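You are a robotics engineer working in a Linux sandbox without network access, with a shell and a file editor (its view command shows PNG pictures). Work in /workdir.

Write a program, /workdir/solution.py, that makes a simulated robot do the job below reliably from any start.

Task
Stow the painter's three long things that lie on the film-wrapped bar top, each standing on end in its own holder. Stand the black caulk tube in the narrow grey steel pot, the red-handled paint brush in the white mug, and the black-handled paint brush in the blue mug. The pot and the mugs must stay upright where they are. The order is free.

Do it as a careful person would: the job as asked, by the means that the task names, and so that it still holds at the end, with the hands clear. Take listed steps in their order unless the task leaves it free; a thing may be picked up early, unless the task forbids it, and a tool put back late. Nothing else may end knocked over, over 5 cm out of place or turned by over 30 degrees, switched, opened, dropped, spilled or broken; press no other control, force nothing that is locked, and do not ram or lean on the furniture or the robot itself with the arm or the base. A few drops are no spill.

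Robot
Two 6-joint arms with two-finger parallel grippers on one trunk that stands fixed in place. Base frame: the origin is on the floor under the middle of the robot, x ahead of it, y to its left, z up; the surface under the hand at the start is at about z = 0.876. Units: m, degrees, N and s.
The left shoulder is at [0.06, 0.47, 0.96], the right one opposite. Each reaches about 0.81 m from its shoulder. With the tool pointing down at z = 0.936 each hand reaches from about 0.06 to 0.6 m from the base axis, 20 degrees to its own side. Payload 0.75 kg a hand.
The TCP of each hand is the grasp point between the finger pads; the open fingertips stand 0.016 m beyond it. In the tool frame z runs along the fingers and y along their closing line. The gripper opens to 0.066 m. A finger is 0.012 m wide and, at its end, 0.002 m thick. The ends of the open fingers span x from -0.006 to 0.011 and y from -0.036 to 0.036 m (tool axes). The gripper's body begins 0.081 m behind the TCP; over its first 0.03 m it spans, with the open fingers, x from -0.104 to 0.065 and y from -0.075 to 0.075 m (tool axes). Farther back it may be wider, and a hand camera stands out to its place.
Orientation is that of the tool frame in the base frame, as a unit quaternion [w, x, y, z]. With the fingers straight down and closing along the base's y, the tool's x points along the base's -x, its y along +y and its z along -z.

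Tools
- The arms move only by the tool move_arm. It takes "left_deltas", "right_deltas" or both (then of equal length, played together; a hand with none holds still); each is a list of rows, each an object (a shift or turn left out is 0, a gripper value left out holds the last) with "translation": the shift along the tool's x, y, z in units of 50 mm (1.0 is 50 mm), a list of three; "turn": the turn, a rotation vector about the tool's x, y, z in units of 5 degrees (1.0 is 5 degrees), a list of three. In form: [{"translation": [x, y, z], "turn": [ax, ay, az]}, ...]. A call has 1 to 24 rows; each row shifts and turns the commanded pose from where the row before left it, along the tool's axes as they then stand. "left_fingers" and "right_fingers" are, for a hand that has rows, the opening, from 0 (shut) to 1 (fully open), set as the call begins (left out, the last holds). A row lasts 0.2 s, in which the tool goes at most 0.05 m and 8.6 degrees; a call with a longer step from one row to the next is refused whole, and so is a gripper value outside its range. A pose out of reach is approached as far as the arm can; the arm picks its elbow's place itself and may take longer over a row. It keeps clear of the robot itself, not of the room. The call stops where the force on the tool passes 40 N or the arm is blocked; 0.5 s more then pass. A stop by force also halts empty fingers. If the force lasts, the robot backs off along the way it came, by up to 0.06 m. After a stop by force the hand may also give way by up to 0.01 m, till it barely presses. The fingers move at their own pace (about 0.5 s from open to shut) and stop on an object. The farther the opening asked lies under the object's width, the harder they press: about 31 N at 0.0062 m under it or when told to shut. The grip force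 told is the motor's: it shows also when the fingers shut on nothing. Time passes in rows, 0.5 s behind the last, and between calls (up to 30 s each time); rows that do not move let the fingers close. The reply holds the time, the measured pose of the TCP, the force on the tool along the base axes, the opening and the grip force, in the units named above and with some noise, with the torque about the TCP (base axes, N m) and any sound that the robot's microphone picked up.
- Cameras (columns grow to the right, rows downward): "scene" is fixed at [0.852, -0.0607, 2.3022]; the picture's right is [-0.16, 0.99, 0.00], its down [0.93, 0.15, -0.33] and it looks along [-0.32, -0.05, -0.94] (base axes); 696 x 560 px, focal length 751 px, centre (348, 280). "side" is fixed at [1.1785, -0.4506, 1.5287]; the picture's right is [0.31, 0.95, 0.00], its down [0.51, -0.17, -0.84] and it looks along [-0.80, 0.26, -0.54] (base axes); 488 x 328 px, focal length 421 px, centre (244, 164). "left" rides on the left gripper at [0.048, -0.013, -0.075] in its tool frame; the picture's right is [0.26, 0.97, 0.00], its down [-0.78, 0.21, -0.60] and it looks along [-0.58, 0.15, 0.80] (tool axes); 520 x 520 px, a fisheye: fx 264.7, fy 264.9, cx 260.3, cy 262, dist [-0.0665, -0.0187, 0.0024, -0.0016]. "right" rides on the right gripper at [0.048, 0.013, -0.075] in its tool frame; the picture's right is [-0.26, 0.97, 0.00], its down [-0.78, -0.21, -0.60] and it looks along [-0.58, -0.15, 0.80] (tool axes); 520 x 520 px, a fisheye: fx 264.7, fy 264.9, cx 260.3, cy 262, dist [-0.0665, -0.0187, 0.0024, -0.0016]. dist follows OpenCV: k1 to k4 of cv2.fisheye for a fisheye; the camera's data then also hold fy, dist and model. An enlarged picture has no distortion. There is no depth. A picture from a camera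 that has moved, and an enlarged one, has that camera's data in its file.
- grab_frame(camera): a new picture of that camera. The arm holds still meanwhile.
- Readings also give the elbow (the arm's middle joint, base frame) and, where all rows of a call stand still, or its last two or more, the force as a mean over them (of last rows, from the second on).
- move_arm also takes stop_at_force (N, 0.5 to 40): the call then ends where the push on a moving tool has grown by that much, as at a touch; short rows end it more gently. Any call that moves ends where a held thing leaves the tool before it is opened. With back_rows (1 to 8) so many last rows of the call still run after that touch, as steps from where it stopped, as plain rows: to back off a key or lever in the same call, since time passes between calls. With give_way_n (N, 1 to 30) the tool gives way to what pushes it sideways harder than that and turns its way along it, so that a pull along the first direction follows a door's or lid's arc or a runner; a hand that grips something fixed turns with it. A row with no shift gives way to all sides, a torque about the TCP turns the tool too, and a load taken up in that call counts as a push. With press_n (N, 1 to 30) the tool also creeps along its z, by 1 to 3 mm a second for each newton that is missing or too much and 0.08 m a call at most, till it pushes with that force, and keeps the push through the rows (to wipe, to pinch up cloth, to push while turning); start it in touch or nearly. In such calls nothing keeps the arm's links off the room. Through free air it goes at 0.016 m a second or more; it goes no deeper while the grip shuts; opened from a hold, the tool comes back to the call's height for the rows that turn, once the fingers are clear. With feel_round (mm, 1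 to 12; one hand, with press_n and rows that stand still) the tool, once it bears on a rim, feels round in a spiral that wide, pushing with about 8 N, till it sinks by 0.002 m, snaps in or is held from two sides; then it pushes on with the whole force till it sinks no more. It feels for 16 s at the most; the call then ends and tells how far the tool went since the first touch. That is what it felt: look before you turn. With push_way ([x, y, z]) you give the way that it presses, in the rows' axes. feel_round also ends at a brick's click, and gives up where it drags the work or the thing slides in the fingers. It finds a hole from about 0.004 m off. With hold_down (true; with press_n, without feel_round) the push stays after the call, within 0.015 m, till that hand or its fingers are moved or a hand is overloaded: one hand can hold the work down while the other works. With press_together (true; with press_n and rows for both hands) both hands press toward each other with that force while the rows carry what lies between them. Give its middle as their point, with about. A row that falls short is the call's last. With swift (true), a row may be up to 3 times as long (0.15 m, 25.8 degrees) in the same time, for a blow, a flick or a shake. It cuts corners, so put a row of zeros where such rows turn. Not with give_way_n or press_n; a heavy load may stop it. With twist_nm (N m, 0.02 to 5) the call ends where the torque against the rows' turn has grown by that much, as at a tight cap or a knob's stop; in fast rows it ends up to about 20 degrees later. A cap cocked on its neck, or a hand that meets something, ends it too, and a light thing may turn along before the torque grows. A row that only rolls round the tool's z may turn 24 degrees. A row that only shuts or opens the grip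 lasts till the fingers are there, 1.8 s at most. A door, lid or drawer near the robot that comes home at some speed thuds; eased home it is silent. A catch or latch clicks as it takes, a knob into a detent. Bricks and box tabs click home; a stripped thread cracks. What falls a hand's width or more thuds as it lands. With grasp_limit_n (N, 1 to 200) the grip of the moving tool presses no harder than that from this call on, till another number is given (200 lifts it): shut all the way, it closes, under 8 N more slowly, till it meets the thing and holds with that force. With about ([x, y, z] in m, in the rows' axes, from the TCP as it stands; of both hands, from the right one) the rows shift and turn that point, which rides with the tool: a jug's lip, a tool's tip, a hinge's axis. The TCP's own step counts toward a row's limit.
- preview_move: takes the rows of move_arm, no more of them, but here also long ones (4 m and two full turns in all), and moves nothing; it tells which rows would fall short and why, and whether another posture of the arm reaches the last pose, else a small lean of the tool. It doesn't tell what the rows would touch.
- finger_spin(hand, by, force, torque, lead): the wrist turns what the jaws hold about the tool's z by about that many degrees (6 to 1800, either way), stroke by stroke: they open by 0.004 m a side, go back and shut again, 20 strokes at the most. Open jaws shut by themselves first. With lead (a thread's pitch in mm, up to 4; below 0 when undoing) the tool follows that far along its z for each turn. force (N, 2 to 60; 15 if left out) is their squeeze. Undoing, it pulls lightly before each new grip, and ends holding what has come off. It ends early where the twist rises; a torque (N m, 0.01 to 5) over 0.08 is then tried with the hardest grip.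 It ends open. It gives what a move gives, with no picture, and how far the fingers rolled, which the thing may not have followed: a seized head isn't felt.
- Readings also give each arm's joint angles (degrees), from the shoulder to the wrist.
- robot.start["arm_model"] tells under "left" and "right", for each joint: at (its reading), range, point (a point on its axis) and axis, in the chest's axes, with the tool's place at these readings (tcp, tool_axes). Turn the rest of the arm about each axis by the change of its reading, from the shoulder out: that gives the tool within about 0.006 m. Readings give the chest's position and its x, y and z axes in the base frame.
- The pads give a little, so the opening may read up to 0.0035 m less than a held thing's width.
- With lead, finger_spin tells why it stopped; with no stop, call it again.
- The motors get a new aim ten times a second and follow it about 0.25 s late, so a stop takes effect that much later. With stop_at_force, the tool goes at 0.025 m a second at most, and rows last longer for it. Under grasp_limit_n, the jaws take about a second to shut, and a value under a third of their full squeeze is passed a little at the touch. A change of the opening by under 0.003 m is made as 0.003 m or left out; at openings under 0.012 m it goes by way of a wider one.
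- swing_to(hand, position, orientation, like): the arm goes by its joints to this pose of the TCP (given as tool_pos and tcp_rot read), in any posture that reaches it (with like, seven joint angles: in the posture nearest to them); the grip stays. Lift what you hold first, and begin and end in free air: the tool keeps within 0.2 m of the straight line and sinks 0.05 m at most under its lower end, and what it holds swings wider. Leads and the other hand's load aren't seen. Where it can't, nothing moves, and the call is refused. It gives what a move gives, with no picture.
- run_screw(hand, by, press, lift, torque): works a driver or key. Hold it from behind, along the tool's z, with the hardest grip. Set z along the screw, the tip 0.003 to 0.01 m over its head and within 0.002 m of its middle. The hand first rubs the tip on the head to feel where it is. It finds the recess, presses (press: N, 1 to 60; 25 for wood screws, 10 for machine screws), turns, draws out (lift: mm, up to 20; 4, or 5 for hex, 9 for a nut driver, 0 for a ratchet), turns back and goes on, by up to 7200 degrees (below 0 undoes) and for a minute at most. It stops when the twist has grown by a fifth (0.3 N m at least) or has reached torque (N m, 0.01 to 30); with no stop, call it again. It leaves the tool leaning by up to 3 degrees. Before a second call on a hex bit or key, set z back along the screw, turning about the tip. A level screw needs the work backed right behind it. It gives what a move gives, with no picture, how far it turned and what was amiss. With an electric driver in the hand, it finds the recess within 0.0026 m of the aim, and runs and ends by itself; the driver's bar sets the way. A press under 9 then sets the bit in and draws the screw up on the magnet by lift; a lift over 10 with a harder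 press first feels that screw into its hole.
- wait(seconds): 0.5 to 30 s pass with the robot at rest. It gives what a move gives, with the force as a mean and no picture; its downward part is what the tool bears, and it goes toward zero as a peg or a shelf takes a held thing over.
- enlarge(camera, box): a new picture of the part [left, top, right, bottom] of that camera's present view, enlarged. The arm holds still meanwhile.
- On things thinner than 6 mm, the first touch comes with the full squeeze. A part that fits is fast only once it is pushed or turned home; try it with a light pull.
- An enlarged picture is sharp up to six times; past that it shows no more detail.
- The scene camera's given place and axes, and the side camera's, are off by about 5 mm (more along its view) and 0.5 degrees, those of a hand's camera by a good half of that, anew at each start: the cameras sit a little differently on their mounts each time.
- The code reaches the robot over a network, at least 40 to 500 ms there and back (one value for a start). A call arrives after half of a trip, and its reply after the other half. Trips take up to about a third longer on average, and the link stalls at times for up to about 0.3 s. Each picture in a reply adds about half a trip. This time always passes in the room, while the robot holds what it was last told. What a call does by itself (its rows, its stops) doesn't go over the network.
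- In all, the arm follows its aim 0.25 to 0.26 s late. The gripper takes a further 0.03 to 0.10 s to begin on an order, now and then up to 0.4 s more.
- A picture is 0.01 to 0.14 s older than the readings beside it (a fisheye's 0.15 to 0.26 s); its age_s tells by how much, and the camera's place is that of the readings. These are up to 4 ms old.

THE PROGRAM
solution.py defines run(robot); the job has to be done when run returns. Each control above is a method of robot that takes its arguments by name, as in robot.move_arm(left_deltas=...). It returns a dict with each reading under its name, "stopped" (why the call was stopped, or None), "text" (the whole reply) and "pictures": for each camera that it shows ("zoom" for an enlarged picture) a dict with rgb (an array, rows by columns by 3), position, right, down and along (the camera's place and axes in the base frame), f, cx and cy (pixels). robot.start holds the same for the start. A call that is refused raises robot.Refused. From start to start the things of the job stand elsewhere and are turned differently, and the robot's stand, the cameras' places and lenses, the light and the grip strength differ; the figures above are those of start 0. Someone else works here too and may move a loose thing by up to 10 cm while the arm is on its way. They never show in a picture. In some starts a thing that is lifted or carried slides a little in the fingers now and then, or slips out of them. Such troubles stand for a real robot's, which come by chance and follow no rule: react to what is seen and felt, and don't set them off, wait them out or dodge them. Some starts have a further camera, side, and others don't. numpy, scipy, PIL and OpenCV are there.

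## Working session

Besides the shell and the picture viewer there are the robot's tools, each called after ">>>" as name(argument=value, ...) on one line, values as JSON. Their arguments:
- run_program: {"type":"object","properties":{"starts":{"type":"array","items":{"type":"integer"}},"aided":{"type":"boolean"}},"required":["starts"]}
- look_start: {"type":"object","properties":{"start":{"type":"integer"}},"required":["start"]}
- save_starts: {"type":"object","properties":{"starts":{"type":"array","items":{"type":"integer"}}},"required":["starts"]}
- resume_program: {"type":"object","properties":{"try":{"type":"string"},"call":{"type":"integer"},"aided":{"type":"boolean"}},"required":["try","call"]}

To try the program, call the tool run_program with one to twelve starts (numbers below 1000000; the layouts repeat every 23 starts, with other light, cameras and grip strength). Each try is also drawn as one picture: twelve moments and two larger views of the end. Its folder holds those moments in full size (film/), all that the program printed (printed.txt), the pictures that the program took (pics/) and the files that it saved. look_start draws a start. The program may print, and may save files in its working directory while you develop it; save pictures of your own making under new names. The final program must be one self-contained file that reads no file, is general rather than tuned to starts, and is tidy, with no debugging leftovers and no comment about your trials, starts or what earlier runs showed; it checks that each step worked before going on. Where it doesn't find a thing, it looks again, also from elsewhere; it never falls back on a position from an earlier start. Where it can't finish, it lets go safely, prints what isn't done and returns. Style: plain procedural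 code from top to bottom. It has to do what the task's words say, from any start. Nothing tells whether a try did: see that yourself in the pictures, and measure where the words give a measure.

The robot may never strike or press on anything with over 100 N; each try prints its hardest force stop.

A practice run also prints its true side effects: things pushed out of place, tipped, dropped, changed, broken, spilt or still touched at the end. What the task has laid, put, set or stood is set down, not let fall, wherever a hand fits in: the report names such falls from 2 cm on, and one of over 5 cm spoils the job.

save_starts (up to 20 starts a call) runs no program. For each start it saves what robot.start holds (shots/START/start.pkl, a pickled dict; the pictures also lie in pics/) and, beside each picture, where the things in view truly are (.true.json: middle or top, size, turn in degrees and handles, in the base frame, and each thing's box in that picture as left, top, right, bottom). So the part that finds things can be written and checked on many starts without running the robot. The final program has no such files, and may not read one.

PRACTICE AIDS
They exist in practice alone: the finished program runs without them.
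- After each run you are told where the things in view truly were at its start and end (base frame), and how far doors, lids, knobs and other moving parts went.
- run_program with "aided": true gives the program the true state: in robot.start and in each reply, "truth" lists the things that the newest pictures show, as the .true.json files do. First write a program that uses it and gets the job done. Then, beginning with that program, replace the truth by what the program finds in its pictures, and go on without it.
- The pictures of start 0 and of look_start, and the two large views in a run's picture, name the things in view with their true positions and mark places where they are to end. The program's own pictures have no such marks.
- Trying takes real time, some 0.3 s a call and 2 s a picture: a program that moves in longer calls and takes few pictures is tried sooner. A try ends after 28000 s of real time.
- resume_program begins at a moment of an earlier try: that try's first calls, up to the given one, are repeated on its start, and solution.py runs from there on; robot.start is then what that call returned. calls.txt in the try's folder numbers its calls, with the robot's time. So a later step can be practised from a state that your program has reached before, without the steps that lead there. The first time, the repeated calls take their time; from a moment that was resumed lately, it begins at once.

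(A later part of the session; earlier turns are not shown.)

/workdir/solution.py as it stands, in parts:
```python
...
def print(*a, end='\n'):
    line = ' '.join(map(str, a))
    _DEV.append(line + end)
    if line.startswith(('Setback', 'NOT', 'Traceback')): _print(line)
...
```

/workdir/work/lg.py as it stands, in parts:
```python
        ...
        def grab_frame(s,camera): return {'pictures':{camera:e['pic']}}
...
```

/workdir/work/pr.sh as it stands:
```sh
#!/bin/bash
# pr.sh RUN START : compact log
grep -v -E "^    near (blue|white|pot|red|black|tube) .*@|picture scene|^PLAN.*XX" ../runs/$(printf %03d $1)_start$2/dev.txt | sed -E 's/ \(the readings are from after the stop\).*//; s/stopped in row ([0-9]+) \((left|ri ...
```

```bash
cd /workdir/work; cp main.py main_v11.py; cp main.py ../solution.py; python3 -m pyflakes ../solution.py 2>&1 | head; awk 'length>120' ../solution.py | wc -l; ./pr.sh 30 179 | cut -c1-170 | head -70
```

```text
python3.13: No module named pyflakes
0
    bar blue 0.84 [593.,162.,977.] ax[-0.018,-0.004,1.]
    bar white 0.78 [488.,405.,975.] ax[0.004,-0.014,1.]
    bar pot 0.83 [635.,-296.,975.] ax[0.009,-0.008,1.]
    bar tube 0.76 [482.,-118.,904.] ax[0.001,-1.,-0.027]
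    bar red 0.91 [399.,252.,892.] ax[-0.996,-0.016,0.09]
    bar black 0.65 [396.,174.,892.] ax[-0.999,0.024,0.027]
    broom 0.76 [633.,335.,966.] ax[0.642,-0.163,-0.749]
PLAN tube cost 1.14 right tilt 15 at 0.118 way 1
  #6 picture right
    near tube 0.65 [490.,-116.,905.] ax[0.05,-0.998,-0.034]
  #10 picture right
    near tube 0.66 [492.,-117.,905.] ax[0.047,-0.998,-0.04]
  #13 picture right
    near tube 0.65 [492.,-117.,905.] ax[0.045,-0.998,-0.041]
    offset [5.,0.2,0.]
    CREEP short 0.1 Fz 7 z 921.2
    EASE z 921.2 Fz 7
  #19 t34 right rows 4 {'right_fingers': 0} pos [492.9,-120.9,920.3] F [3.,1.,7.] w 0.0462  
  #22 picture right
    ring 0.75    ring 0.92    ring 1.00    ring 1.00    foot 0.59    foot 0.66    foot 0.63    foot 0.59    held tube True 0.45/0.53 tcp in thing [16.1,2.1,121.] tilt 10.
    CREEP short 43.9 Fz 17 z 919.9
    EASE z 920.0 Fz 0
  #36 t55 right rows 4 {'right_fingers': 1} pos [492.8,-122.6,914.8] F [-3.,-3.,3.] w 0.0660  
Setback: the caulk tube slid toward the fingertips.
    bar tube 0.80 [513.,-126.,903.] ax[-0.08,-0.997,0.003]
PLAN tube cost 1.71 right tilt 5 at 0.118 way 1
  #44 picture right
    near tube 0.70 [517.,-126.,900.] ax[-0.028,-0.999,-0.016]
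  #47 picture right
    near tube 0.67 [518.,-126.,901.] ax[-0.033,-0.999,-0.013]
  #49 picture right
    near tube 0.67 [518.,-126.,901.] ax[-0.031,-0.999,-0.019]
    offset [5.2,0.2,0.]
    CREEP short -4.2 Fz 4 z 897.7
    EASE z 897.7 Fz 4
  #56 t85 right rows 4 {'right_fingers': 0} pos [517.1,-127.6,897.4] F [2.,0.,5.] w 0.0431  
  #59 picture right
    ring 0.96    ring 0.92    ring 0.90    ring 0.87    foot 0.53    foot 0.52    foot 0.52    foot 0.50    held tube True 0.36/0.44 tcp in thing [6.,1.6,116.7] tilt 10.8
  #62 t93 right rows 20 {} pos [511.3,-166.4,1037.] F [0.,1.,-1.] w 0.0000 stopped in row 5 (right hand): the held thing left the tool; the commanded pose is now the meas
Setback: the caulk tube slipped out of the fingers.
  #63 t95 right rows 4 {'right_fingers': 1} pos [511.3,-166.3,1037.] F [1.,0.,-0.] w 0.0660  
    bar tube 0.77 [544.,-159.,902.] ax[0.022,-0.999,0.036]
PLAN tube cost 1.88 right tilt 25 at 0.118 way 1
  #69 picture right
    near tube 0.63 [548.,-157.,903.] ax[0.075,-0.997,0.005]
  #71 picture right
    near tube 0.58 [549.,-157.,902.] ax[0.078,-0.997,0.001]
  #74 picture right
    near tube 0.43 [551.,-155.,899.] ax[0.064,-0.998,-0.014]
    offset [6.4,1.9,0.]
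    CREEP short 2.8 Fz 11 z 902.7
    EASE z 902.8 Fz 4
  #81 t122 right rows 4 {'right_fingers': 0} pos [550.4,-154.5,902.] F [-17.,-8.,2.] w 0.0453  
  #83 t126 right rows 5 {} pos [535.1,-154.,976.6] F [13.,7.,6.] w 0.0000 stopped in row 5 (right hand): the held thing left the tool; the commanded pose is now the measu
Setback: the caulk tube slipped out of the fingers.
  #84 t128 right rows 4 {'right_fingers': 1} pos [534.4,-155.5,976.4] F [-3.,-2.,1.] w 0.0660  
    bar tube 0.78 [506.,-157.,903.] ax[0.013,-0.999,0.03]
PLAN tube cost 1.73 right tilt 15 at 0.118 way 1
  #90 picture right
    near tube 0.69 [507.,-157.,901.] ax[0.068,-0.998,0.009]
  #93 picture right
    near tube 0.66 [509.,-157.,900.] ax[0.065,-0.998,0.002]
  #95 picture right
    near tube 0.61 [510.,-157.,900.] ax[0.064,-0.998,0.]
    offset [5.,0.7,0.]
    CREEP short 1.1 Fz 6 z 901.8
    EASE z 901.8 Fz 6
  #101 t155 right rows 4 {'right_fingers': 0} pos [509.8,-157.2,901.6] F [-1.,0.,6.] w 0.0453  
  #103 t159 right rows 5 {} pos [499.5,-169.1,973.4] F [8.,4.,6.] w 0.0000 stopped in row 5 (right hand): the held thing left the tool; the commanded pose is now the meas
Setback: the caulk tube slipped out of the fingers.
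```

>>> run_program(starts=[212,213,214,215,216,217,218,219,220,221,222,223])

```text
start 212: the program ran to its end; ended at 344 s after 198 calls; force stops 0; side effects: none; picture: runs/031_start212/film.png
truly, at the start (base frame, m): latex caulk tube middle [0.49, -0.341, 0.903], turned 90.0 degrees; stick pot top [0.543, -0.435, 0.88], turned 0.0 degrees; sash brush middle [0.441, 0.05, 0.895], turned -180.0 degrees; mug top [0.49, 0.208, 0.883], turned 0.0 degrees; paint brush middle [0.439, -0.03, 0.895], turned -180.0 degrees; mug top [0.6, -0.04, 0.892], turned 0.0 degrees; mug middle [0.508, 0.208, 0.923], turned 0.0 degrees; stirrer pot middle [0.543, -0.435, 0.926], turned 0.0 degrees; mug middle [0.617, -0.04, 0.933], turned 0.0 degrees
truly, at the end (base frame, m): latex caulk tube middle [0.547, -0.434, 1.02], turned -57.0 degrees; stick pot top [0.545, -0.435, 0.88], turned 0.0 degrees; sash brush middle [0.521, 0.212, 0.983], turned 8.0 degrees; mug top [0.49, 0.207, 0.883], turned 0.0 degrees; paint brush middle [0.613, -0.013, 0.992], turned 62.0 degrees; mug top [0.6, -0.04, 0.892], turned 0.0 degrees; mug middle [0.508, 0.207, 0.923], turned 0.0 degrees
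Done: the caulk tube in the steel pot.
Done: the black-handled brush in the blue mug.
Done: the red-handled brush in the white mug.

start 213: the program ran to its end; ended at 267 s after 191 calls; force stops 0; side effects: none; picture: runs/031_start213/film.png
truly, at the start (base frame, m): latex caulk tube middle [0.49, -0.141, 0.903], turned 90.0 degrees; stick pot top [0.638, -0.283, 0.88], turned -113.0 degrees; sash brush middle [0.441, 0.25, 0.895], turned -180.0 degrees; mug top [0.49, 0.408, 0.883], turned 0.0 degrees; paint brush middle [0.439, 0.17, 0.895], turned -180.0 degrees; mug top [0.6, 0.16, 0.892], turned 0.0 degrees; mug middle [0.508, 0.408, 0.923], turned 0.0 degrees; mug middle [0.617, 0.16, 0.933], turned 0.0 degrees; stirrer pot middle [0.638, -0.283, 0.926], turned -113.0 degrees
truly, at the end (base frame, m): latex caulk tube middle [0.636, -0.283, 1.02], turned -32.0 degrees; stick pot top [0.638, -0.283, 0.88], turned -113.0 degrees; sash brush middle [0.515, 0.426, 0.983], turned 36.0 degrees; mug top [0.49, 0.407, 0.883], turned 0.0 degrees; paint brush middle [0.628, 0.156, 0.992], turned -9.0 degrees; mug top [0.6, 0.16, 0.892], turned 0.0 degrees
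Done: the caulk tube in the steel pot.
Done: the black-handled brush in the blue mug.
Done: the red-handled brush in the white mug.

start 214: the program ran to its end; ended at 298 s after 217 calls; force stops 0; side effects: none; picture: runs/031_start214/film.png
truly, at the start (base frame, m): latex caulk tube middle [0.49, -0.141, 0.903], turned 90.0 degrees; sash brush middle [0.473, 0.194, 0.894], turned -91.0 degrees; mug top [0.49, 0.408, 0.883], turned 0.0 degrees; paint brush middle [0.411, 0.078, 0.895], turned -87.0 degrees; mug top [0.6, 0.16, 0.892], turned 0.0 degrees; mug middle [0.508, 0.408, 0.923], turned 0.0 degrees; mug middle [0.617, 0.16, 0.933], turned 0.0 degrees
truly, at the end (base frame, m): latex caulk tube middle [0.655, -0.306, 1.02], turned -21.0 degrees; stick pot top [0.656, -0.307, 0.88], turned -15.0 degrees; sash brush middle [0.516, 0.425, 0.983], turned 34.0 degrees; mug top [0.49, 0.407, 0.883], turned 0.0 degrees; paint brush middle [0.628, 0.164, 0.992], turned 8.0 degrees; mug top [0.6, 0.16, 0.892], turned 0.0 degrees; mug middle [0.508, 0.407, 0.923], turned 0.0 degrees
Setback: the caulk tube moved in the fingers.
Done: the caulk tube in the steel pot.
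Done: the black-handled brush in the blue mug.
Done: the red-handled brush in the white mug.

start 215: the program ran to its end; ended at 275 s after 203 calls; force stops 0; side effects: none; picture: runs/031_start215/film.png
truly, at the start (base frame, m): latex caulk tube middle [0.49, -0.141, 0.903], turned 90.0 degrees; stick pot top [0.578, -0.302, 0.88], turned 161.0 degrees; sash brush middle [0.442, 0.25, 0.895], turned 180.0 degrees; mug top [0.49, 0.407, 0.883], turned 0.0 degrees; paint brush middle [0.439, 0.17, 0.895], turned -180.0 degrees; mug top [0.6, 0.16, 0.892], turned 0.0 degrees; mug middle [0.508, 0.407, 0.923], turned 0.0 degrees; mug middle [0.617, 0.16, 0.933], turned 0.0 degrees; stirrer pot middle [0.578, -0.302, 0.926], turned 161.0 degrees
truly, at the end (base frame, m): latex caulk tube middle [0.581, -0.302, 1.02], turned -40.0 degrees; stick pot top [0.578, -0.302, 0.88], turned 161.0 degrees; sash brush middle [0.514, 0.428, 0.983], turned 41.0 degrees; mug top [0.49, 0.407, 0.883], turned 0.0 degrees; paint brush middle [0.628, 0.159, 0.992], turned -2.0 degrees; mug top [0.6, 0.16, 0.892], turned 0.0 degrees
Done: the caulk tube in the steel pot.
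Done: the black-handled brush in the blue mug.
Done: the red-handled brush in the white mug.

start 216: the program ran to its end; ended at 272 s after 199 calls; force stops 3, the hardest at 40 N; side effects: none; picture: runs/031_start216/film.png
truly, at the start (base frame, m): latex caulk tube middle [0.59, -0.191, 0.903], turned 90.0 degrees; sash brush middle [0.541, 0.2, 0.895], turned -180.0 degrees; mug top [0.478, 0.395, 0.883], turned 128.0 degrees; paint brush middle [0.513, 0.025, 0.895], turned 95.0 degrees; mug top [0.7, 0.11, 0.892], turned 0.0 degrees; mug middle [0.467, 0.409, 0.923], turned 128.0 degrees; stirrer pot middle [0.606, -0.4, 0.926], turned 100.0 degrees; mug middle [0.717, 0.11, 0.933], turned 0.0 degrees
truly, at the end (base frame, m): latex caulk tube middle [0.607, -0.399, 1.02], turned -58.0 degrees; stick pot top [0.606, -0.4, 0.88], turned 100.0 degrees; sash brush middle [0.499, 0.418, 0.983], turned 48.0 degrees; mug top [0.478, 0.395, 0.883], turned 128.0 degrees; paint brush middle [0.666, 0.115, 0.991], turned 172.0 degrees; mug top [0.7, 0.11, 0.892], turned 0.0 degrees; mug middle [0.467, 0.409, 0.923], turned 128.0 degrees
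Setback: the black-handled brush moved in the fingers.
Done: the caulk tube in the steel pot.
Done: the black-handled brush in the blue mug.
Done: the red-handled brush in the white mug.

start 217: the program ran to its end; ended at 335 s after 253 calls; force stops 14, the hardest at 42 N; side effects: none; picture: runs/031_start217/film.png
truly, at the start (base frame, m): latex caulk tube middle [0.49, -0.141, 0.903], turned 90.0 degrees; stick pot top [0.648, -0.337, 0.88], turned -10.0 degrees; sash brush middle [0.441, 0.25, 0.895], turned -180.0 degrees; mug top [0.49, 0.408, 0.883], turned 0.0 degrees; paint brush middle [0.41, 0.1, 0.895], turned -77.0 degrees; mug top [0.6, 0.16, 0.892], turned 0.0 degrees; mug middle [0.508, 0.408, 0.923], turned 0.0 degrees; mug middle [0.617, 0.16, 0.933], turned 0.0 degrees
truly, at the end (base frame, m): latex caulk tube middle [0.691, -0.314, 1.02], turned -25.0 degrees; stick pot top [0.69, -0.313, 0.88], turned 4.0 degrees; sash brush middle [0.513, 0.429, 0.983], turned 46.0 degrees; mug top [0.49, 0.407, 0.883], turned 0.0 degrees; paint brush middle [0.628, 0.164, 0.992], turned 8.0 degrees; mug top [0.6, 0.16, 0.892], turned 0.0 degrees
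Setback: the caulk tube moved in the fingers.
Setback: the caulk tube did not go into the steel pot.
Setback: something on the bar was moved.
Done: the caulk tube in the steel pot.
Done: the black-handled brush in the blue mug.
Done: the red-handled brush in the white mug.

start 218: the program ran to its end; ended at 281 s after 194 calls; force stops 0; side effects: none; picture: runs/031_start218/film.png
truly, at the start (base frame, m): latex caulk tube middle [0.49, -0.191, 0.903], turned 90.0 degrees; stick pot top [0.543, -0.285, 0.88], turned 0.0 degrees; sash brush middle [0.442, 0.2, 0.895], turned 180.0 degrees; mug top [0.49, 0.357, 0.883], turned 0.0 degrees; paint brush middle [0.439, 0.12, 0.895], turned -180.0 degrees; mug top [0.6, 0.11, 0.892], turned 0.0 degrees; stirrer pot middle [0.543, -0.285, 0.926], turned 0.0 degrees; mug middle [0.508, 0.357, 0.923], turned 0.0 degrees; mug middle [0.617, 0.11, 0.933], turned 0.0 degrees
truly, at the end (base frame, m): latex caulk tube middle [0.544, -0.285, 1.02], turned -52.0 degrees; stick pot top [0.543, -0.285, 0.88], turned 0.0 degrees; sash brush middle [0.517, 0.373, 0.983], turned 28.0 degrees; mug top [0.49, 0.357, 0.883], turned 0.0 degrees; paint brush middle [0.624, 0.096, 0.992], turned -31.0 degrees; mug top [0.6, 0.11, 0.892], turned 0.0 degrees; mug middle [0.508, 0.357, 0.923], turned 0.0 degrees; stirrer pot middle [0.543, -0.285, 0.926], turned 0.0 degrees
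Done: the caulk tube in the steel pot.
Done: the black-handled brush in the blue mug.
Done: the red-handled brush in the white mug.

start 219: the program ran to its end; ended at 435 s after 297 calls; force stops 0; side effects: none; picture: runs/031_start219/film.png
truly, at the start (base frame, m): latex caulk tube middle [0.49, -0.241, 0.903], turned 90.0 degrees; stick pot top [0.543, -0.335, 0.88], turned 0.0 degrees; sash brush middle [0.442, 0.15, 0.895], turned 180.0 degrees; mug top [0.49, 0.307, 0.883], turned 0.0 degrees; paint brush middle [0.439, 0.07, 0.895], turned -180.0 degrees; mug top [0.6, 0.06, 0.892], turned 0.0 degrees; mug middle [0.508, 0.307, 0.923], turned 0.0 degrees; stirrer pot middle [0.543, -0.335, 0.926], turned 0.0 degrees; mug middle [0.617, 0.06, 0.933], turned 0.0 degrees
truly, at the end (base frame, m): latex caulk tube middle [0.545, -0.334, 1.02], turned -46.0 degrees; stick pot top [0.543, -0.335, 0.88], turned 0.0 degrees; sash brush middle [0.521, 0.315, 0.983], turned 14.0 degrees; mug top [0.49, 0.307, 0.883], turned 0.0 degrees; paint brush middle [0.628, 0.053, 0.992], turned -13.0 degrees; mug top [0.6, 0.06, 0.892], turned 0.0 degrees; mug middle [0.508, 0.307, 0.923], turned 0.0 degrees
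Setback: the caulk tube moved in the fingers.
Setback: the caulk tube did not go into the steel pot.
Setback: the black-handled brush slipped out of the fingers.
Setback: the black-handled brush slipped out of the fingers.
Setback: the red-handled brush slipped out of the fingers.
Done: the caulk tube in the steel pot.
Done: the black-handled brush in the blue mug.
Done: the red-handled brush in the white mug.

start 220: the program ran to its end; ended at 286 s after 204 calls; force stops 0; side effects: none; picture: runs/031_start220/film.png
truly, at the start (base frame, m): latex caulk tube middle [0.49, -0.241, 0.903], turned 90.0 degrees; stick pot top [0.543, -0.335, 0.88], turned 0.0 degrees; sash brush middle [0.442, 0.15, 0.895], turned 180.0 degrees; paint brush middle [0.439, 0.07, 0.895], turned -180.0 degrees; mug top [0.6, 0.06, 0.892], turned 0.0 degrees; mug middle [0.508, 0.307, 0.923], turned 0.0 degrees; mug middle [0.617, 0.06, 0.933], turned 0.0 degrees
truly, at the end (base frame, m): latex caulk tube middle [0.543, -0.337, 1.02], turned -44.0 degrees; stick pot top [0.543, -0.335, 0.88], turned 0.0 degrees; sash brush middle [0.521, 0.313, 0.983], turned 11.0 degrees; mug top [0.49, 0.307, 0.883], turned 0.0 degrees; paint brush middle [0.628, 0.058, 0.992], turned -5.0 degrees; mug top [0.6, 0.06, 0.892], turned 0.0 degrees; mug middle [0.508, 0.307, 0.923], turned 0.0 degrees
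Setback: the caulk tube moved in the fingers.
Setback: something on the bar was moved.
Done: the caulk tube in the steel pot.
Done: the black-handled brush in the blue mug.
Done: the red-handled brush in the white mug.

start 221: the program ran to its end; ended at 269 s after 209 calls; force stops 0; side effects: none; picture: runs/031_start221/film.png
truly, at the start (base frame, m): latex caulk tube middle [0.49, -0.191, 0.903], turned 90.0 degrees; stick pot top [0.543, -0.285, 0.88], turned 0.0 degrees; sash brush middle [0.441, 0.2, 0.895], turned -180.0 degrees; mug top [0.49, 0.358, 0.883], turned 0.0 degrees; paint brush middle [0.439, 0.12, 0.895], turned -180.0 degrees; mug top [0.6, 0.11, 0.892], turned 0.0 degrees; mug middle [0.508, 0.358, 0.923], turned 0.0 degrees; mug middle [0.617, 0.11, 0.933], turned 0.0 degrees
truly, at the end (base frame, m): latex caulk tube middle [0.544, -0.287, 1.02], turned -40.0 degrees; stick pot top [0.543, -0.285, 0.88], turned 0.0 degrees; sash brush middle [0.52, 0.367, 0.983], turned 18.0 degrees; mug top [0.49, 0.357, 0.883], turned 0.0 degrees; paint brush middle [0.627, 0.101, 0.992], turned -17.0 degrees; mug top [0.6, 0.11, 0.892], turned 0.0 degrees; mug middle [0.508, 0.357, 0.923], turned 0.0 degrees
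Setback: the caulk tube moved in the fingers.
Done: the caulk tube in the steel pot.
Done: the black-handled brush in the blue mug.
Done: the red-handled brush in the white mug.

start 222: the program ran to its end; ended at 258 s after 195 calls; force stops 0; side effects: none; picture: runs/031_start222/film.png
truly, at the start (base frame, m): latex caulk tube middle [0.49, -0.241, 0.903], turned 90.0 degrees; stick pot top [0.603, -0.453, 0.88], turned 46.0 degrees; sash brush middle [0.442, 0.15, 0.895], turned 180.0 degrees; mug top [0.49, 0.307, 0.883], turned 0.0 degrees; paint brush middle [0.439, 0.07, 0.895], turned -180.0 degrees; mug top [0.6, 0.06, 0.892], turned 0.0 degrees; mug middle [0.508, 0.307, 0.923], turned 0.0 degrees; mug middle [0.617, 0.06, 0.933], turned 0.0 degrees; stirrer pot middle [0.603, -0.453, 0.926], turned 46.0 degrees
truly, at the end (base frame, m): latex caulk tube middle [0.602, -0.455, 1.02], turned -58.0 degrees; stick pot top [0.602, -0.453, 0.88], turned 46.0 degrees; sash brush middle [0.521, 0.313, 0.983], turned 10.0 degrees; mug top [0.49, 0.307, 0.883], turned 0.0 degrees; paint brush middle [0.628, 0.059, 0.992], turned -4.0 degrees; mug top [0.6, 0.06, 0.892], turned 0.0 degrees; mug middle [0.508, 0.307, 0.923], turned 0.0 degrees
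Done: the caulk tube in the steel pot.
Done: the black-handled brush in the blue mug.
Done: the red-handled brush in the white mug.

start 223: the program ran to its end; ended at 286 s after 202 calls; force stops 0; side effects: none; picture: runs/031_start223/film.png
truly, at the start (base frame, m): latex caulk tube middle [0.54, -0.241, 0.903], turned 90.0 degrees; stick pot top [0.622, -0.392, 0.88], turned 92.0 degrees; sash brush middle [0.377, 0.275, 0.886], turned -48.0 degrees; paint brush middle [0.489, 0.07, 0.895], turned -180.0 degrees; mug top [0.65, 0.06, 0.892], turned 0.0 degrees; mug middle [0.558, 0.308, 0.923], turned 0.0 degrees; mug middle [0.667, 0.06, 0.933], turned 0.0 degrees
truly, at the end (base frame, m): latex caulk tube middle [0.623, -0.393, 1.02], turned -45.0 degrees; stick pot top [0.622, -0.392, 0.88], turned 92.0 degrees; sash brush middle [0.568, 0.322, 0.983], turned 29.0 degrees; mug top [0.54, 0.307, 0.883], turned 0.0 degrees; paint brush middle [0.674, 0.046, 0.992], turned -29.0 degrees; mug top [0.65, 0.06, 0.892], turned 0.0 degrees
Setback: the caulk tube moved in the fingers.
Done: the caulk tube in the steel pot.
Done: the black-handled brush in the blue mug.
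Done: the red-handled brush in the white mug.
```

View /workdir/runs/031_start217/film.png

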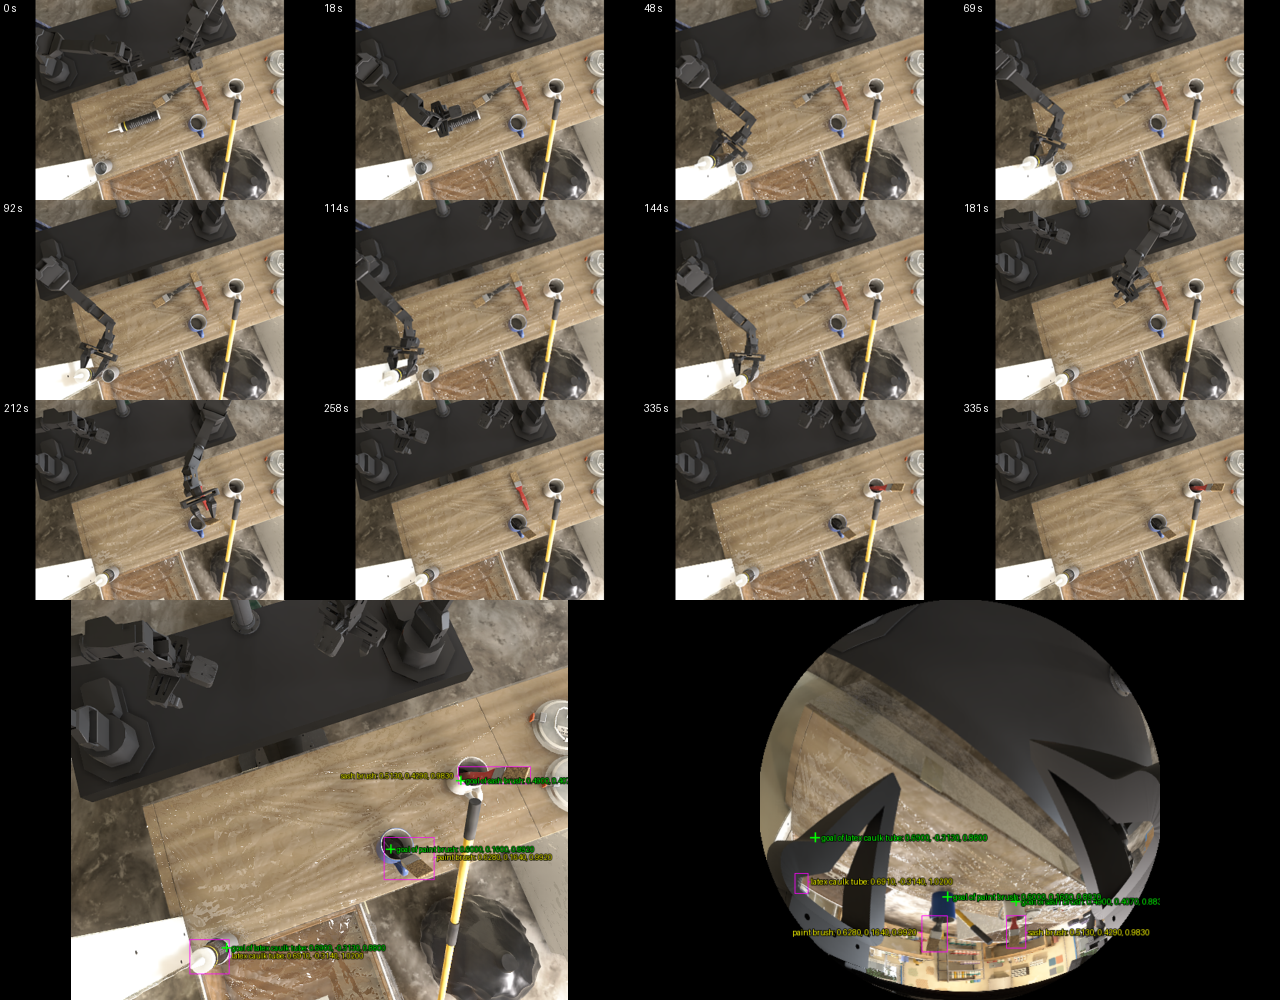

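```bash
cd /workdir/runs/031_start217; ls; cat printed.txt; head -5 calls.txt | cut -c1-250; grep -n -i "stop" calls.txt | cut -c1-260 | head -30
```

```text
calls.txt
film
film.png
pics
printed.txt
solution.py
Setback: the caulk tube moved in the fingers.
Setback: the caulk tube did not go into the steel pot.
Setback: something on the bar was moved.
Done: the caulk tube in the steel pot.
Done: the black-handled brush in the blue mug.
Done: the red-handled brush in the white mug.
1 3.4 s move_arm
2 6.7 s move_arm
3 6.8 s grab_frame
4 18.2 s move_arm
5 18.3 s grab_frame
```

```bash
cd /workdir/runs/031_start217; sed -n 20,110p calls.txt | tr '\n' ';' ; echo; ls pics | grep png | head -70 | tr '\n' ' '; cat /workdir/work/sh.py
```

```text
20 35.3 s grab_frame;21 35.6 s enlarge;22 35.9 s grab_frame;23 42.6 s move_arm;24 43.8 s move_arm;25 44.8 s move_arm;26 45.8 s move_arm;27 46.8 s move_arm;28 47.8 s move_arm;29 48.8 s move_arm;30 49.8 s move_arm;31 50.9 s move_arm;32 51.0 s grab_frame;33 51.3 s enlarge;34 51.8 s grab_frame;35 54.2 s move_arm;36 57.8 s move_arm;37 59.0 s move_arm;38 60.5 s move_arm;39 61.6 s move_arm;40 61.7 s grab_frame;41 62.1 s enlarge;42 62.4 s grab_frame;43 64.1 s move_arm;44 65.5 s move_arm;45 66.7 s move_arm;46 66.8 s grab_frame;47 67.4 s enlarge;48 68.9 s move_arm;49 70.2 s move_arm;50 71.4 s move_arm;51 72.6 s move_arm;52 73.8 s move_arm;53 75.0 s move_arm;54 76.2 s move_arm;55 77.5 s move_arm;56 78.7 s move_arm;57 79.9 s move_arm;58 82.7 s move_arm;59 84.0 s move_arm;60 84.1 s grab_frame;61 84.2 s enlarge;62 85.6 s move_arm;63 86.8 s move_arm;64 88.0 s move_arm;65 89.2 s move_arm;66 90.4 s move_arm;67 91.6 s move_arm;68 91.7 s grab_frame;69 95.2 s move_arm;70 96.6 s move_arm;71 96.7 s grab_frame;72 97.1 s enlarge;73 97.4 s grab_frame;74 98.3 s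 grab_frame;75 101.8 s move_arm;76 103.2 s move_arm;77 104.2 s move_arm;78 105.3 s move_arm;79 106.3 s move_arm;80 107.4 s move_arm;81 107.5 s grab_frame;82 107.9 s enlarge;83 108.2 s grab_frame;84 109.7 s move_arm;85 110.9 s move_arm;86 111.9 s move_arm;87 113.0 s move_arm;88 114.0 s move_arm;89 115.0 s move_arm;90 115.1 s grab_frame;91 115.7 s enlarge;92 119.5 s move_arm;93 121.5 s move_arm;94 122.7 s move_arm;95 124.1 s move_arm;96 125.3 s move_arm;97 125.4 s grab_frame;98 125.5 s enlarge;99 126.7 s move_arm;100 127.7 s move_arm;101 128.7 s move_arm;102 129.8 s move_arm;103 130.7 s move_arm;104 130.8 s grab_frame;105 131.0 s enlarge;106 132.2 s move_arm;107 133.2 s move_arm;108 134.2 s move_arm;109 135.2 s move_arm;110 136.2 s move_arm;
000_left.png 000_right.png 000_scene.png 000_side.png 004_scene.png 007_scene.png 008_right.png 011_right.png 014_right.png 025_right.png 026_zoom.png 027_scene.png 039_right.png 040_zoom.png 041_scene.png 048_right.png 049_zoom.png 050_scene.png 054_right.png 055_zoom.png 071_right.png 072_zoom.png 080_scene.png 083_right.png 085_zoom.png 086_scene.png 087_scene.png 095_right.png 096_zoom.png 097_scene.png 105_right.png 106_zoom.png 113_right.png 114_zoom.png 121_right.png 122_zoom.png 129_right.png 130_zoom.png 136_right.png 137_zoom.png 156_right.png 160_scene.png 164_scene.png 165_left.png 167_left.png 169_left.png 179_scene.png 185_left.png 186_scene.png 187_left.png 190_left.png 191_zoom.png 196_left.png 197_zoom.png 202_left.png 203_zoom.png 221_left.png 225_scene.png 227_scene.png 228_left.png 230_left.png 232_left.png 247_scene.png 251_left.png 252_scene.png 253_left.png 256_left.png 257_zoom.png 261_left.png 262_zoom.png import sys,glob,cv2,numpy as np
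from ov import sheet
d=sys.argv[1]; a,b=d.split(':'); d=f'/workdir/runs/{int(a):03d}_start{b}/pics/'
fs=[f for n in sys.argv[4:] for f in sorted(glob.glob(d+f'{int(n):03d}_*.png'))]
sheet([cv2.imread(f)[...,::-1].copy() for f in fs],int(sys.argv[2]),int(sys.argv[3]),'a.png',[f.split('/')[-1] for f in fs])
```

```bash
cd /workdir/work; python3 sh.py 31:217 4 400 41 50 54 55 71 72 80 83 86 87 95 97
```

```text
(no output)
```

View /workdir/work/a.png

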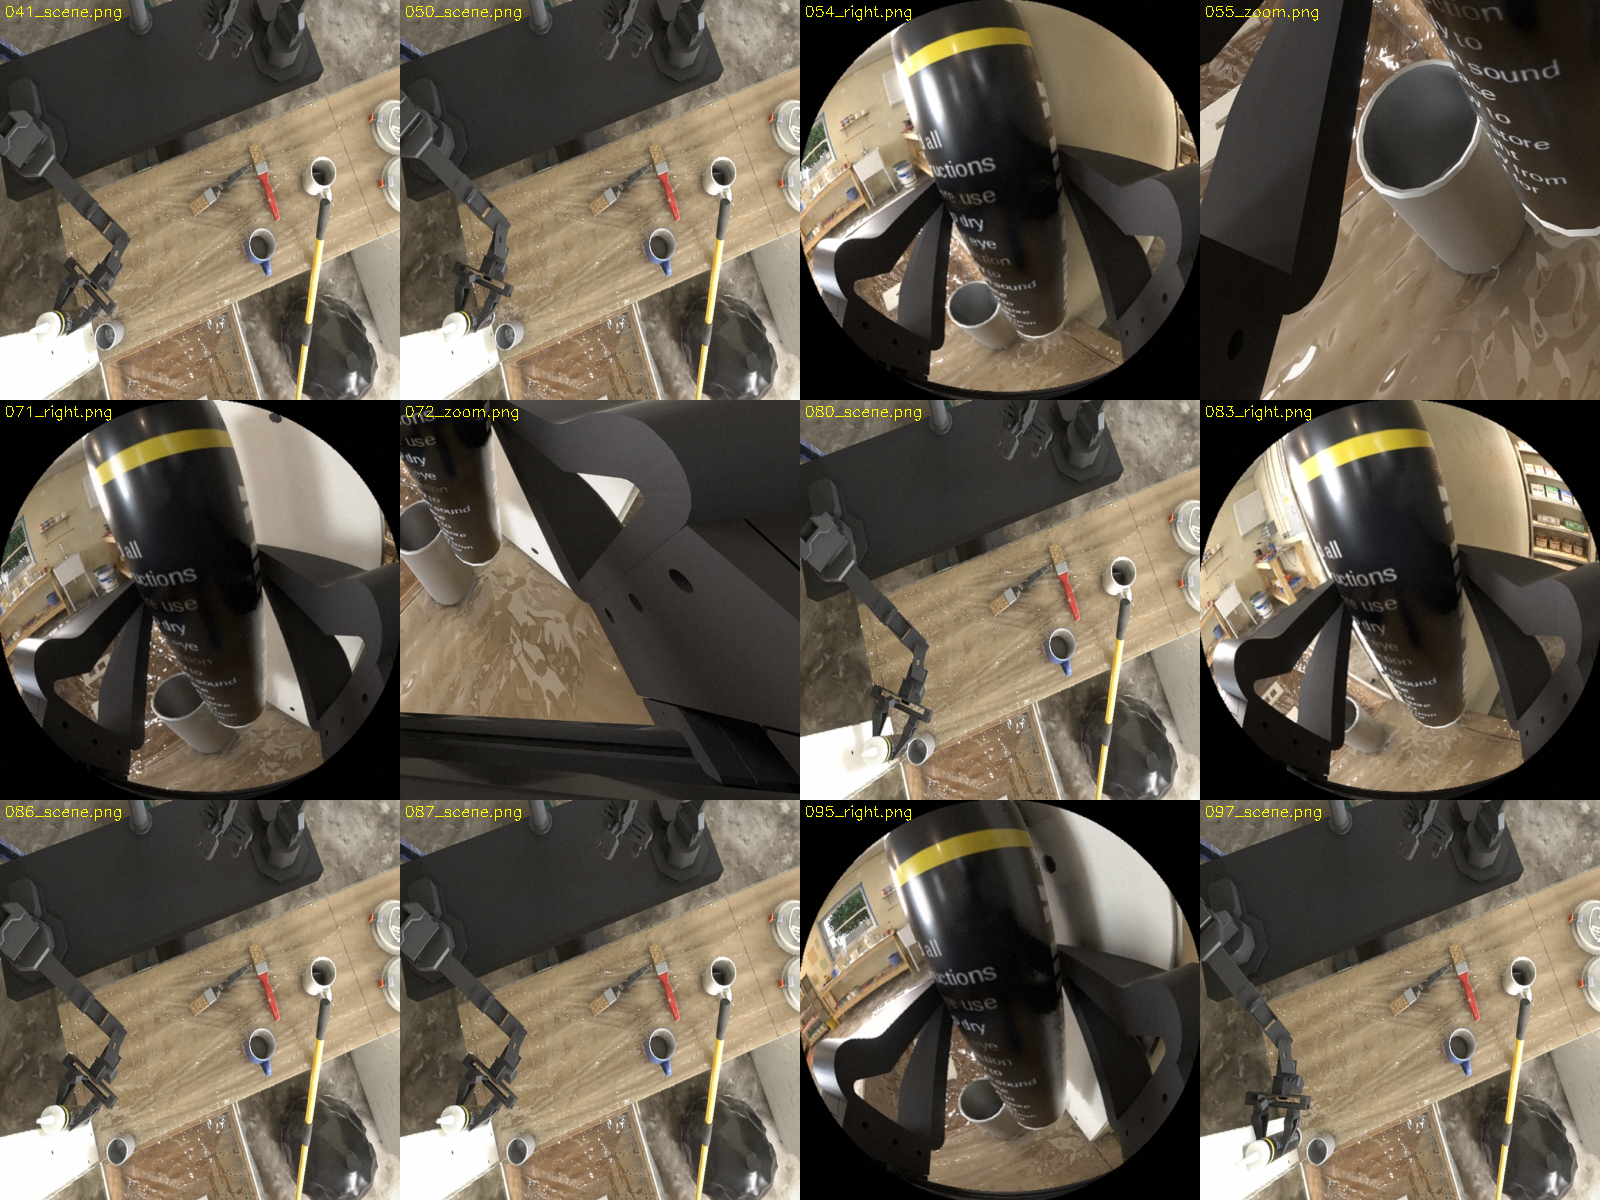

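```bash
cd /workdir/work; cat harness.py | head -120; cat only_tube.py; cat u6.py; cat t19.py | head -60
```

```text
# ======================= development harness
import pickle as _pickle, traceback as _tb
_LOG = []
_DEV = []
_print = print
def print(*a, end='\n'):
    line = ' '.join(map(str, a))
    _DEV.append(line + end)
    if line.startswith(('Setback', 'NOT', 'Traceback')): _print(line)
def _f(x, n=1): return np.array2string(np.round(np.asarray(x, float), n), separator=',', suppress_small=True).replace(' ', '')
def _pp(kind, p): return '%s ax%s' % (_f(key_point(kind, p) * 1000, 0), _f(p[:3, 2], 3))
class _R:
    def __init__(s, r): s.r, s.start, s.Refused, s.n, s.pic = r, {'pictures': {}, **r.start}, r.Refused, 0, 0
    def __getattr__(s, name):
        def f(**kw):
            out = getattr(s.r, name)(**kw); s.n += 1
            _LOG.append(('call', s.n, name, kw, {k: v for k, v in out.items() if k != 'pictures'},
                         {c: {k: (cv2.imencode('.png', v)[1] if k == 'rgb' else v) for k, v in p.items()} for c, p in out.get('pictures', {}).items()}))
            if name == 'move_arm':
                h = 'left' if 'left_deltas' in kw else 'right'
                extra = {k: v for k, v in kw.items() if 'deltas' not in k}
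                if extra or out['stopped'] or 'reach' in out['text'] or _VERBOSE:
                    print('  #%d t%.0f %s rows %d %s pos %s F %s w %.4f %s %s' % (s.n, out['time_s'], h, len(kw[h + '_deltas']), extra, _f(np.array(out[h + '_tool_pos']) * 1000), _f(out[h + '_force'], 0), out[h + '_width'], out['stopped'] or '', [l for l in out['text'].split('\n') if 'reach' in l] or ''))
            elif name == 'grab_frame': print('  #%d picture %s' % (s.n, kw['camera']))
            return out
        return f
_VERBOSE = False
def _wrap(name, show):
    g = globals().get(name)
    if g is None: return
    def f(*a, **k):
        out = g(*a, **k)
        try: show(a, out)
        except Exception as e: print('show', name, repr(e))
        return out
    globals()[name] = f
def _s1(a, o):
    _LOG.append(('fit', a[1], o[0], o[1]))
    if 'dist' in a[0] or a[0]['f'] > 800 or a[4] > 0.01 or o[0] < 0.6 or np.linalg.norm((o[1] - a[2])[:2, 3]) > 0.006: print('    near %s %.2f %s' % (a[1], o[0], _pp(a[1], o[1])))
_wrap('search_near', _s1)
_QUIET = [0]
_wrap('search_bar', lambda a, o: print('    bar %s %.2f %s' % (a[1], o[0], _pp(a[1], o[1]))))
_wrap('find_broom', lambda a, o: print('    broom %.2f %s' % (o[0], _pp('broom', o[1]))))
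def _s2(a, o):
    job, kind = a[0], a[0].held; g = job.grip; p = job.poses[kind]; sc = likeness(a[2], kind, p); _LOG.append(('held', kind, sc, p))
    print('    held %s %s %.2f/%.2f tcp in thing %s tilt %.1f side %.1f foot %s ax %s' % (kind, o, sc, _LAST[-1][0], _f(g[:3, 3] * 1000), np.degrees(np.arcsin(-g[2, 2])), np.degrees(np.arcsin(g[2, 1])), _f(p[:3, 3] * 1000), _f(p[:3, 2], 3)))
_wrap('see_held', _s2)
_LAST = []
_wrap('best_fit', lambda a, o: _LAST.append(o))
def _s5(a, o):
    e = trace(a[0], a[1], a[2], 0.004); near = (e['points'][:, 2] > a[3][0]) & (e['points'][:, 2] < a[3][1]) & (e['strength'] > 0.5)
    print('    in_place', a[3], o, 'n %d median %.2f mm' % (near.sum(), 1000 * np.median(np.abs(e['offset'] / e['scale'])[near]) if near.any() else 0))
_wrap('in_place', _s5)
_wrap('find_ring', lambda a, o: print('    ring %.2f' % o[0], end=''))
_wrap('find_foot', lambda a, o: print('    foot %.2f' % o[0], end=''))
_wrap('ease', lambda a, o: print('    EASE z %.1f Fz %.0f' % (a[0].now[a[1] + '_tool_pos'][2] * 1000, a[0].now[a[1] + '_force'][2])))
_wrap('creep', lambda a, o: print('    CREEP short %.1f Fz %.0f z %.1f' % (o * 1000, a[0].now[a[1] + '_force'][2], a[0].now[a[1] + '_tool_pos'][2] * 1000)))
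_wrap('best_grip', lambda a, o: a[0].held or print('PLAN %s cost %.2f %s tilt %.0f at %.3f way %.0f' % (a[1], o[0], o[1], np.degrees(np.arcsin(-o[2][2, 2])), o[2][2, 3], o[2][1, 1])))
_wrap('correct_scene', lambda a, o: print('    offset', _f(a[0].offset * 1000)))
_HV = []
_wrap('holder_view', lambda a, o: _HV.append(a))
def _s4(a, o):
    if not _HV or a[3][0] < 0: return
    job, hand = _HV[-1][:2]; kind = job.held; sc, o = _LAST[-1]; p = held_pose(job, hand); rel = inv(o) @ p
    _LOG.append(('held', kind, 0, p)); _LOG.append(('fit', HOME[kind], sc, o))
    print('    SIGHT %.2f holder %s moved %s foot in holder %s ax %s' % (sc, _pp(HOME[kind], o), _f((key_point(HOME[kind], o) - key_point(HOME[kind], _HV[-1][3])) * 1000), _f(rel[:3, 3] * 1000), _f(rel[:3, 2], 3)))
_wrap('in_place', _s4)
def _s3(a, o):
    kind = a[1]; _LOG.append(('held', kind, *o)); rel = inv(a[2]) @ o[1]
    print('    STAND', kind, 'thing %.2f foot %s lean %.0f' % (o[0], _f(rel[:3, 3] * 1000), np.degrees(np.arccos(rel[2, 2]))))
_wrap('find_standing', _s3)
_cg = colour_gains
def colour_gains(job, camera):
    try: return _cg(job, camera)
    except KeyError: return np.ones(3)
_run = run
def run(robot):
    _LOG.append(('call', 0, 'start', {}, {k: v for k, v in robot.start.items() if k != 'pictures'}, {}))
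    try: _run(_R(robot))
    except Exception: print(_tb.format_exc())
    finally:
        for e in _LOG[::-1]:
            if e[0] == 'call' and e[4].get('truth'):
                for t in e[4]['truth']:
                    if 'tilt' in t: print('END', t['name'], t['centre'], 'tilt', t['tilt'], t['foot_top_z'])
                break
        _pickle.dump(_LOG, open('log.pkl', 'wb')); open('dev.txt', 'w').write(''.join(_DEV))

_ft = find_things
def find_things(job):
    first = not job.tried['red']
    for k in ('red', 'black'): job.tried[k] = [None] * 99
    if job.stowed: return
    _ft(job)
    if first and int(job.now['time_s'] * 10) % 2 and not job.missing:
        job.tried['tube'].append(best_grip(job, 'tube', job.poses['tube'])[1:3])
_p2 = _print
def _print(line):
    if not line.startswith('NOT done: the') or 'tube' in line: _p2(line)
import pickle,numpy as np,sys
from lg import *
L=[e for e in pickle.load(open(rundir(sys.argv[1])+'/log.pkl','rb')) if e[0]=='call']; a,b=map(int,sys.argv[2:4])
for e in L:
    if a<=e[1]<=b and e[2]=='move_arm':
        h='left' if 'left_deltas' in e[3] else 'right'; tool=tool_pose(SimpleNamespace(now=e[4]),h)
        T=[t for t in e[4].get('truth') or [] if 'caulk' in t['name'] and 'centre' in t]
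        print(' ',e[1],'t',e[4]['time_s'],'rows',len(e[3][h+'_deltas']),'w',e[4][h+'_width'],e[4][h+'_grasp_force'],(tool[:3,3]*1000).round(),tool[:3,2].round(2),'F',np.round(e[4][h+'_force']),*((T[0]['centre'],T[0]['tilt'],(place(inv(tool),np.array(T[0]['centre']))*1000).round()) if T else ''))
from t9 import *
for i in range(int(sys.argv[1]),23,2):
    P,o=world(i); job=SimpleNamespace(tried={k:[] for k in HOME},now={},poses=P,held=None,missing=set(),grip=None)
    for h in SIDE: fake(h,inverse(h,parkpose(h)),job.now)
    wall=[(np.array([x,-0.53,0.8])+o,np.array([x,-0.53,2])+o,0.03) for x in (0.6,0.64,0.68)]
    if "pot" not in P: continue
    s='%2d pot %s'%(i,P['pot'][:2,3].round(2))
    for k in HOME:
        if HOME[k] not in P: continue
        c,h,g,face=best_grip(job,k,P[k])
        if not np.isfinite(c): s+=' | %s INF'%k; continue
        c2,seat,look=best_seat(job,h,k,g)
        tilt=np.degrees(np.arcsin(-g[2,2])); az=np.degrees(np.arctan2(seat[1,0],seat[0,0]))
        seated=P[HOME[k]]@seat@g; hov=shift((LENGTH[HOME[k]]+HOVER)*EZ)@seated
        T=np.array([look,hov,seated,seated@shift(-BACK_OFF*EZ)]); q=inverse(h,T)
        tools,el=forward(h,q); wr=tools[:,:3,3]-WRIST*tools[:,:3,2]
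        wg=min(clearance(carried(T,HAND),HAND[:,3],wall).min(),clearance(np.stack([el,(el+wr)/2],-2),np.array([0.045,0.04]),wall).min())
        s+=' | %s %s c%4.1f t%3.0f az%4.0f el%3.0f'%(k[:3],h[0],c,tilt,az,np.degrees(q[1,2]))+(' wall %3.0f'%(wg*1000) if k=='tube' else '')
        P[k]=P[HOME[k]]@seat
    print(s,flush=True)
```

```bash
cd /workdir/work; cat > probe.py <<'EOF'
def run(robot):
    s = robot.start
    print({k: s[k] for k in s if k.startswith('right') or k in ('time_s', 'stopped')})
    for cam in ('side', 'scene', 'right'):
        try:
            robot.grab_frame(camera=cam)
        except robot.Refused:
            pass
EOF
cp probe.py ../solution.py
```

```text
(no output)
```

>>> resume_program(try="031_start217", call=27)

```text
start 217: the program ran to its end; ended at 47 s after 3 calls; force stops 0; side effects: caulk photo is still touched; picture: runs/032_start217/film.png
truly, at the start (base frame, m): latex caulk tube middle [0.49, -0.141, 0.903], turned 90.0 degrees; stick pot top [0.648, -0.337, 0.88], turned -10.0 degrees; sash brush middle [0.441, 0.25, 0.895], turned -180.0 degrees; mug top [0.49, 0.408, 0.883], turned 0.0 degrees; paint brush middle [0.41, 0.1, 0.895], turned -77.0 degrees; mug top [0.6, 0.16, 0.892], turned 0.0 degrees; mug middle [0.508, 0.408, 0.923], turned 0.0 degrees; mug middle [0.617, 0.16, 0.933], turned 0.0 degrees
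truly, at the end (base frame, m): latex caulk tube middle [0.589, -0.375, 1.157], turned -61.0 degrees; stick pot top [0.648, -0.337, 0.88], turned -10.0 degrees; sash brush middle [0.441, 0.25, 0.895], turned -180.0 degrees; mug top [0.49, 0.408, 0.883], turned 0.0 degrees; paint brush middle [0.41, 0.1, 0.895], turned -77.0 degrees; mug top [0.6, 0.16, 0.892], turned 0.0 degrees; stirrer pot middle [0.648, -0.337, 0.926], turned -10.0 degrees
{'stopped': None, 'time_s': 46.8, 'right_tool_pos': [0.5877, -0.366, 1.149], 'right_tcp_rot': [0.39, 0.563, -0.307, 0.661], 'right_force': [-12.1, 13.1, 1.7], 'right_ft_torque': [-0.34, -0.03, -0.13], 'right_width': 0.0461, 'right_grasp_force': 32.6, 'right_joint angles': [32.6, 33.2, 0.0, 69.3, -99.6, 93.9, -80.0], 'right_elbow': [0.2399, -0.355, 1.1791], "right joints allow a turn about the tool's z of": [250.0, -90.0]}
```

```bash
cd /workdir/work; ls ../runs/032_start217/pics; python3 sh.py 32:217 3 560 0 1 2 3 4; cp a.png b.png; (cat main.py harness.py; echo "_VERBOSE = True"; cat <<'EOF'
_ft = find_things
def find_things(job):
    for k in ('red', 'black'): job.tried[k] = [None] * 99
    if job.stowed: return
    _ft(job)
EOF
) > ../solution.py
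```

```text
035_side.json
035_side.png
036_scene.json
036_scene.png
037_right.json
037_right.pngTraceback (most recent call last):
  File "/workdir/work/sh.py", line 5, in <module>
    sheet([cv2.imread(f)[...,::-1].copy() for f in fs],int(sys.argv[2]),int(sys.argv[3]),'a.png',[f.split('/')[-1] for f in fs])
    ~~~~~^^^^^^^^^^^^^^^^^^^^^^^^^^^^^^^^^^^^^^^^^^^^^^^^^^^^^^^^^^^^^^^^^^^^^^^^^^^^^^^^^^^^^^^^^^^^^^^^^^^^^^^^^^^^^^^^^^^^^^^
  File "/workdir/work/ov.py", line 21, in sheet
    cv2.imwrite(path,np.vstack([np.hstack(ims[k:k+cols]) for k in range(0,len(ims),cols)])[...,::-1])
                     ~~~~~~~~~^^^^^^^^^^^^^^^^^^^^^^^^^^^^^^^^^^^^^^^^^^^^^^^^^^^^^^^^^^^^
    return _nx.concatenate(arrs, 0, dtype=dtype, casting=casting)
           ~~~~~~~~~~~~~~~^^^^^^^^^^^^^^^^^^^^^^^^^^^^^^^^^^^^^^^
ValueError: need at least one array to concatenate
```

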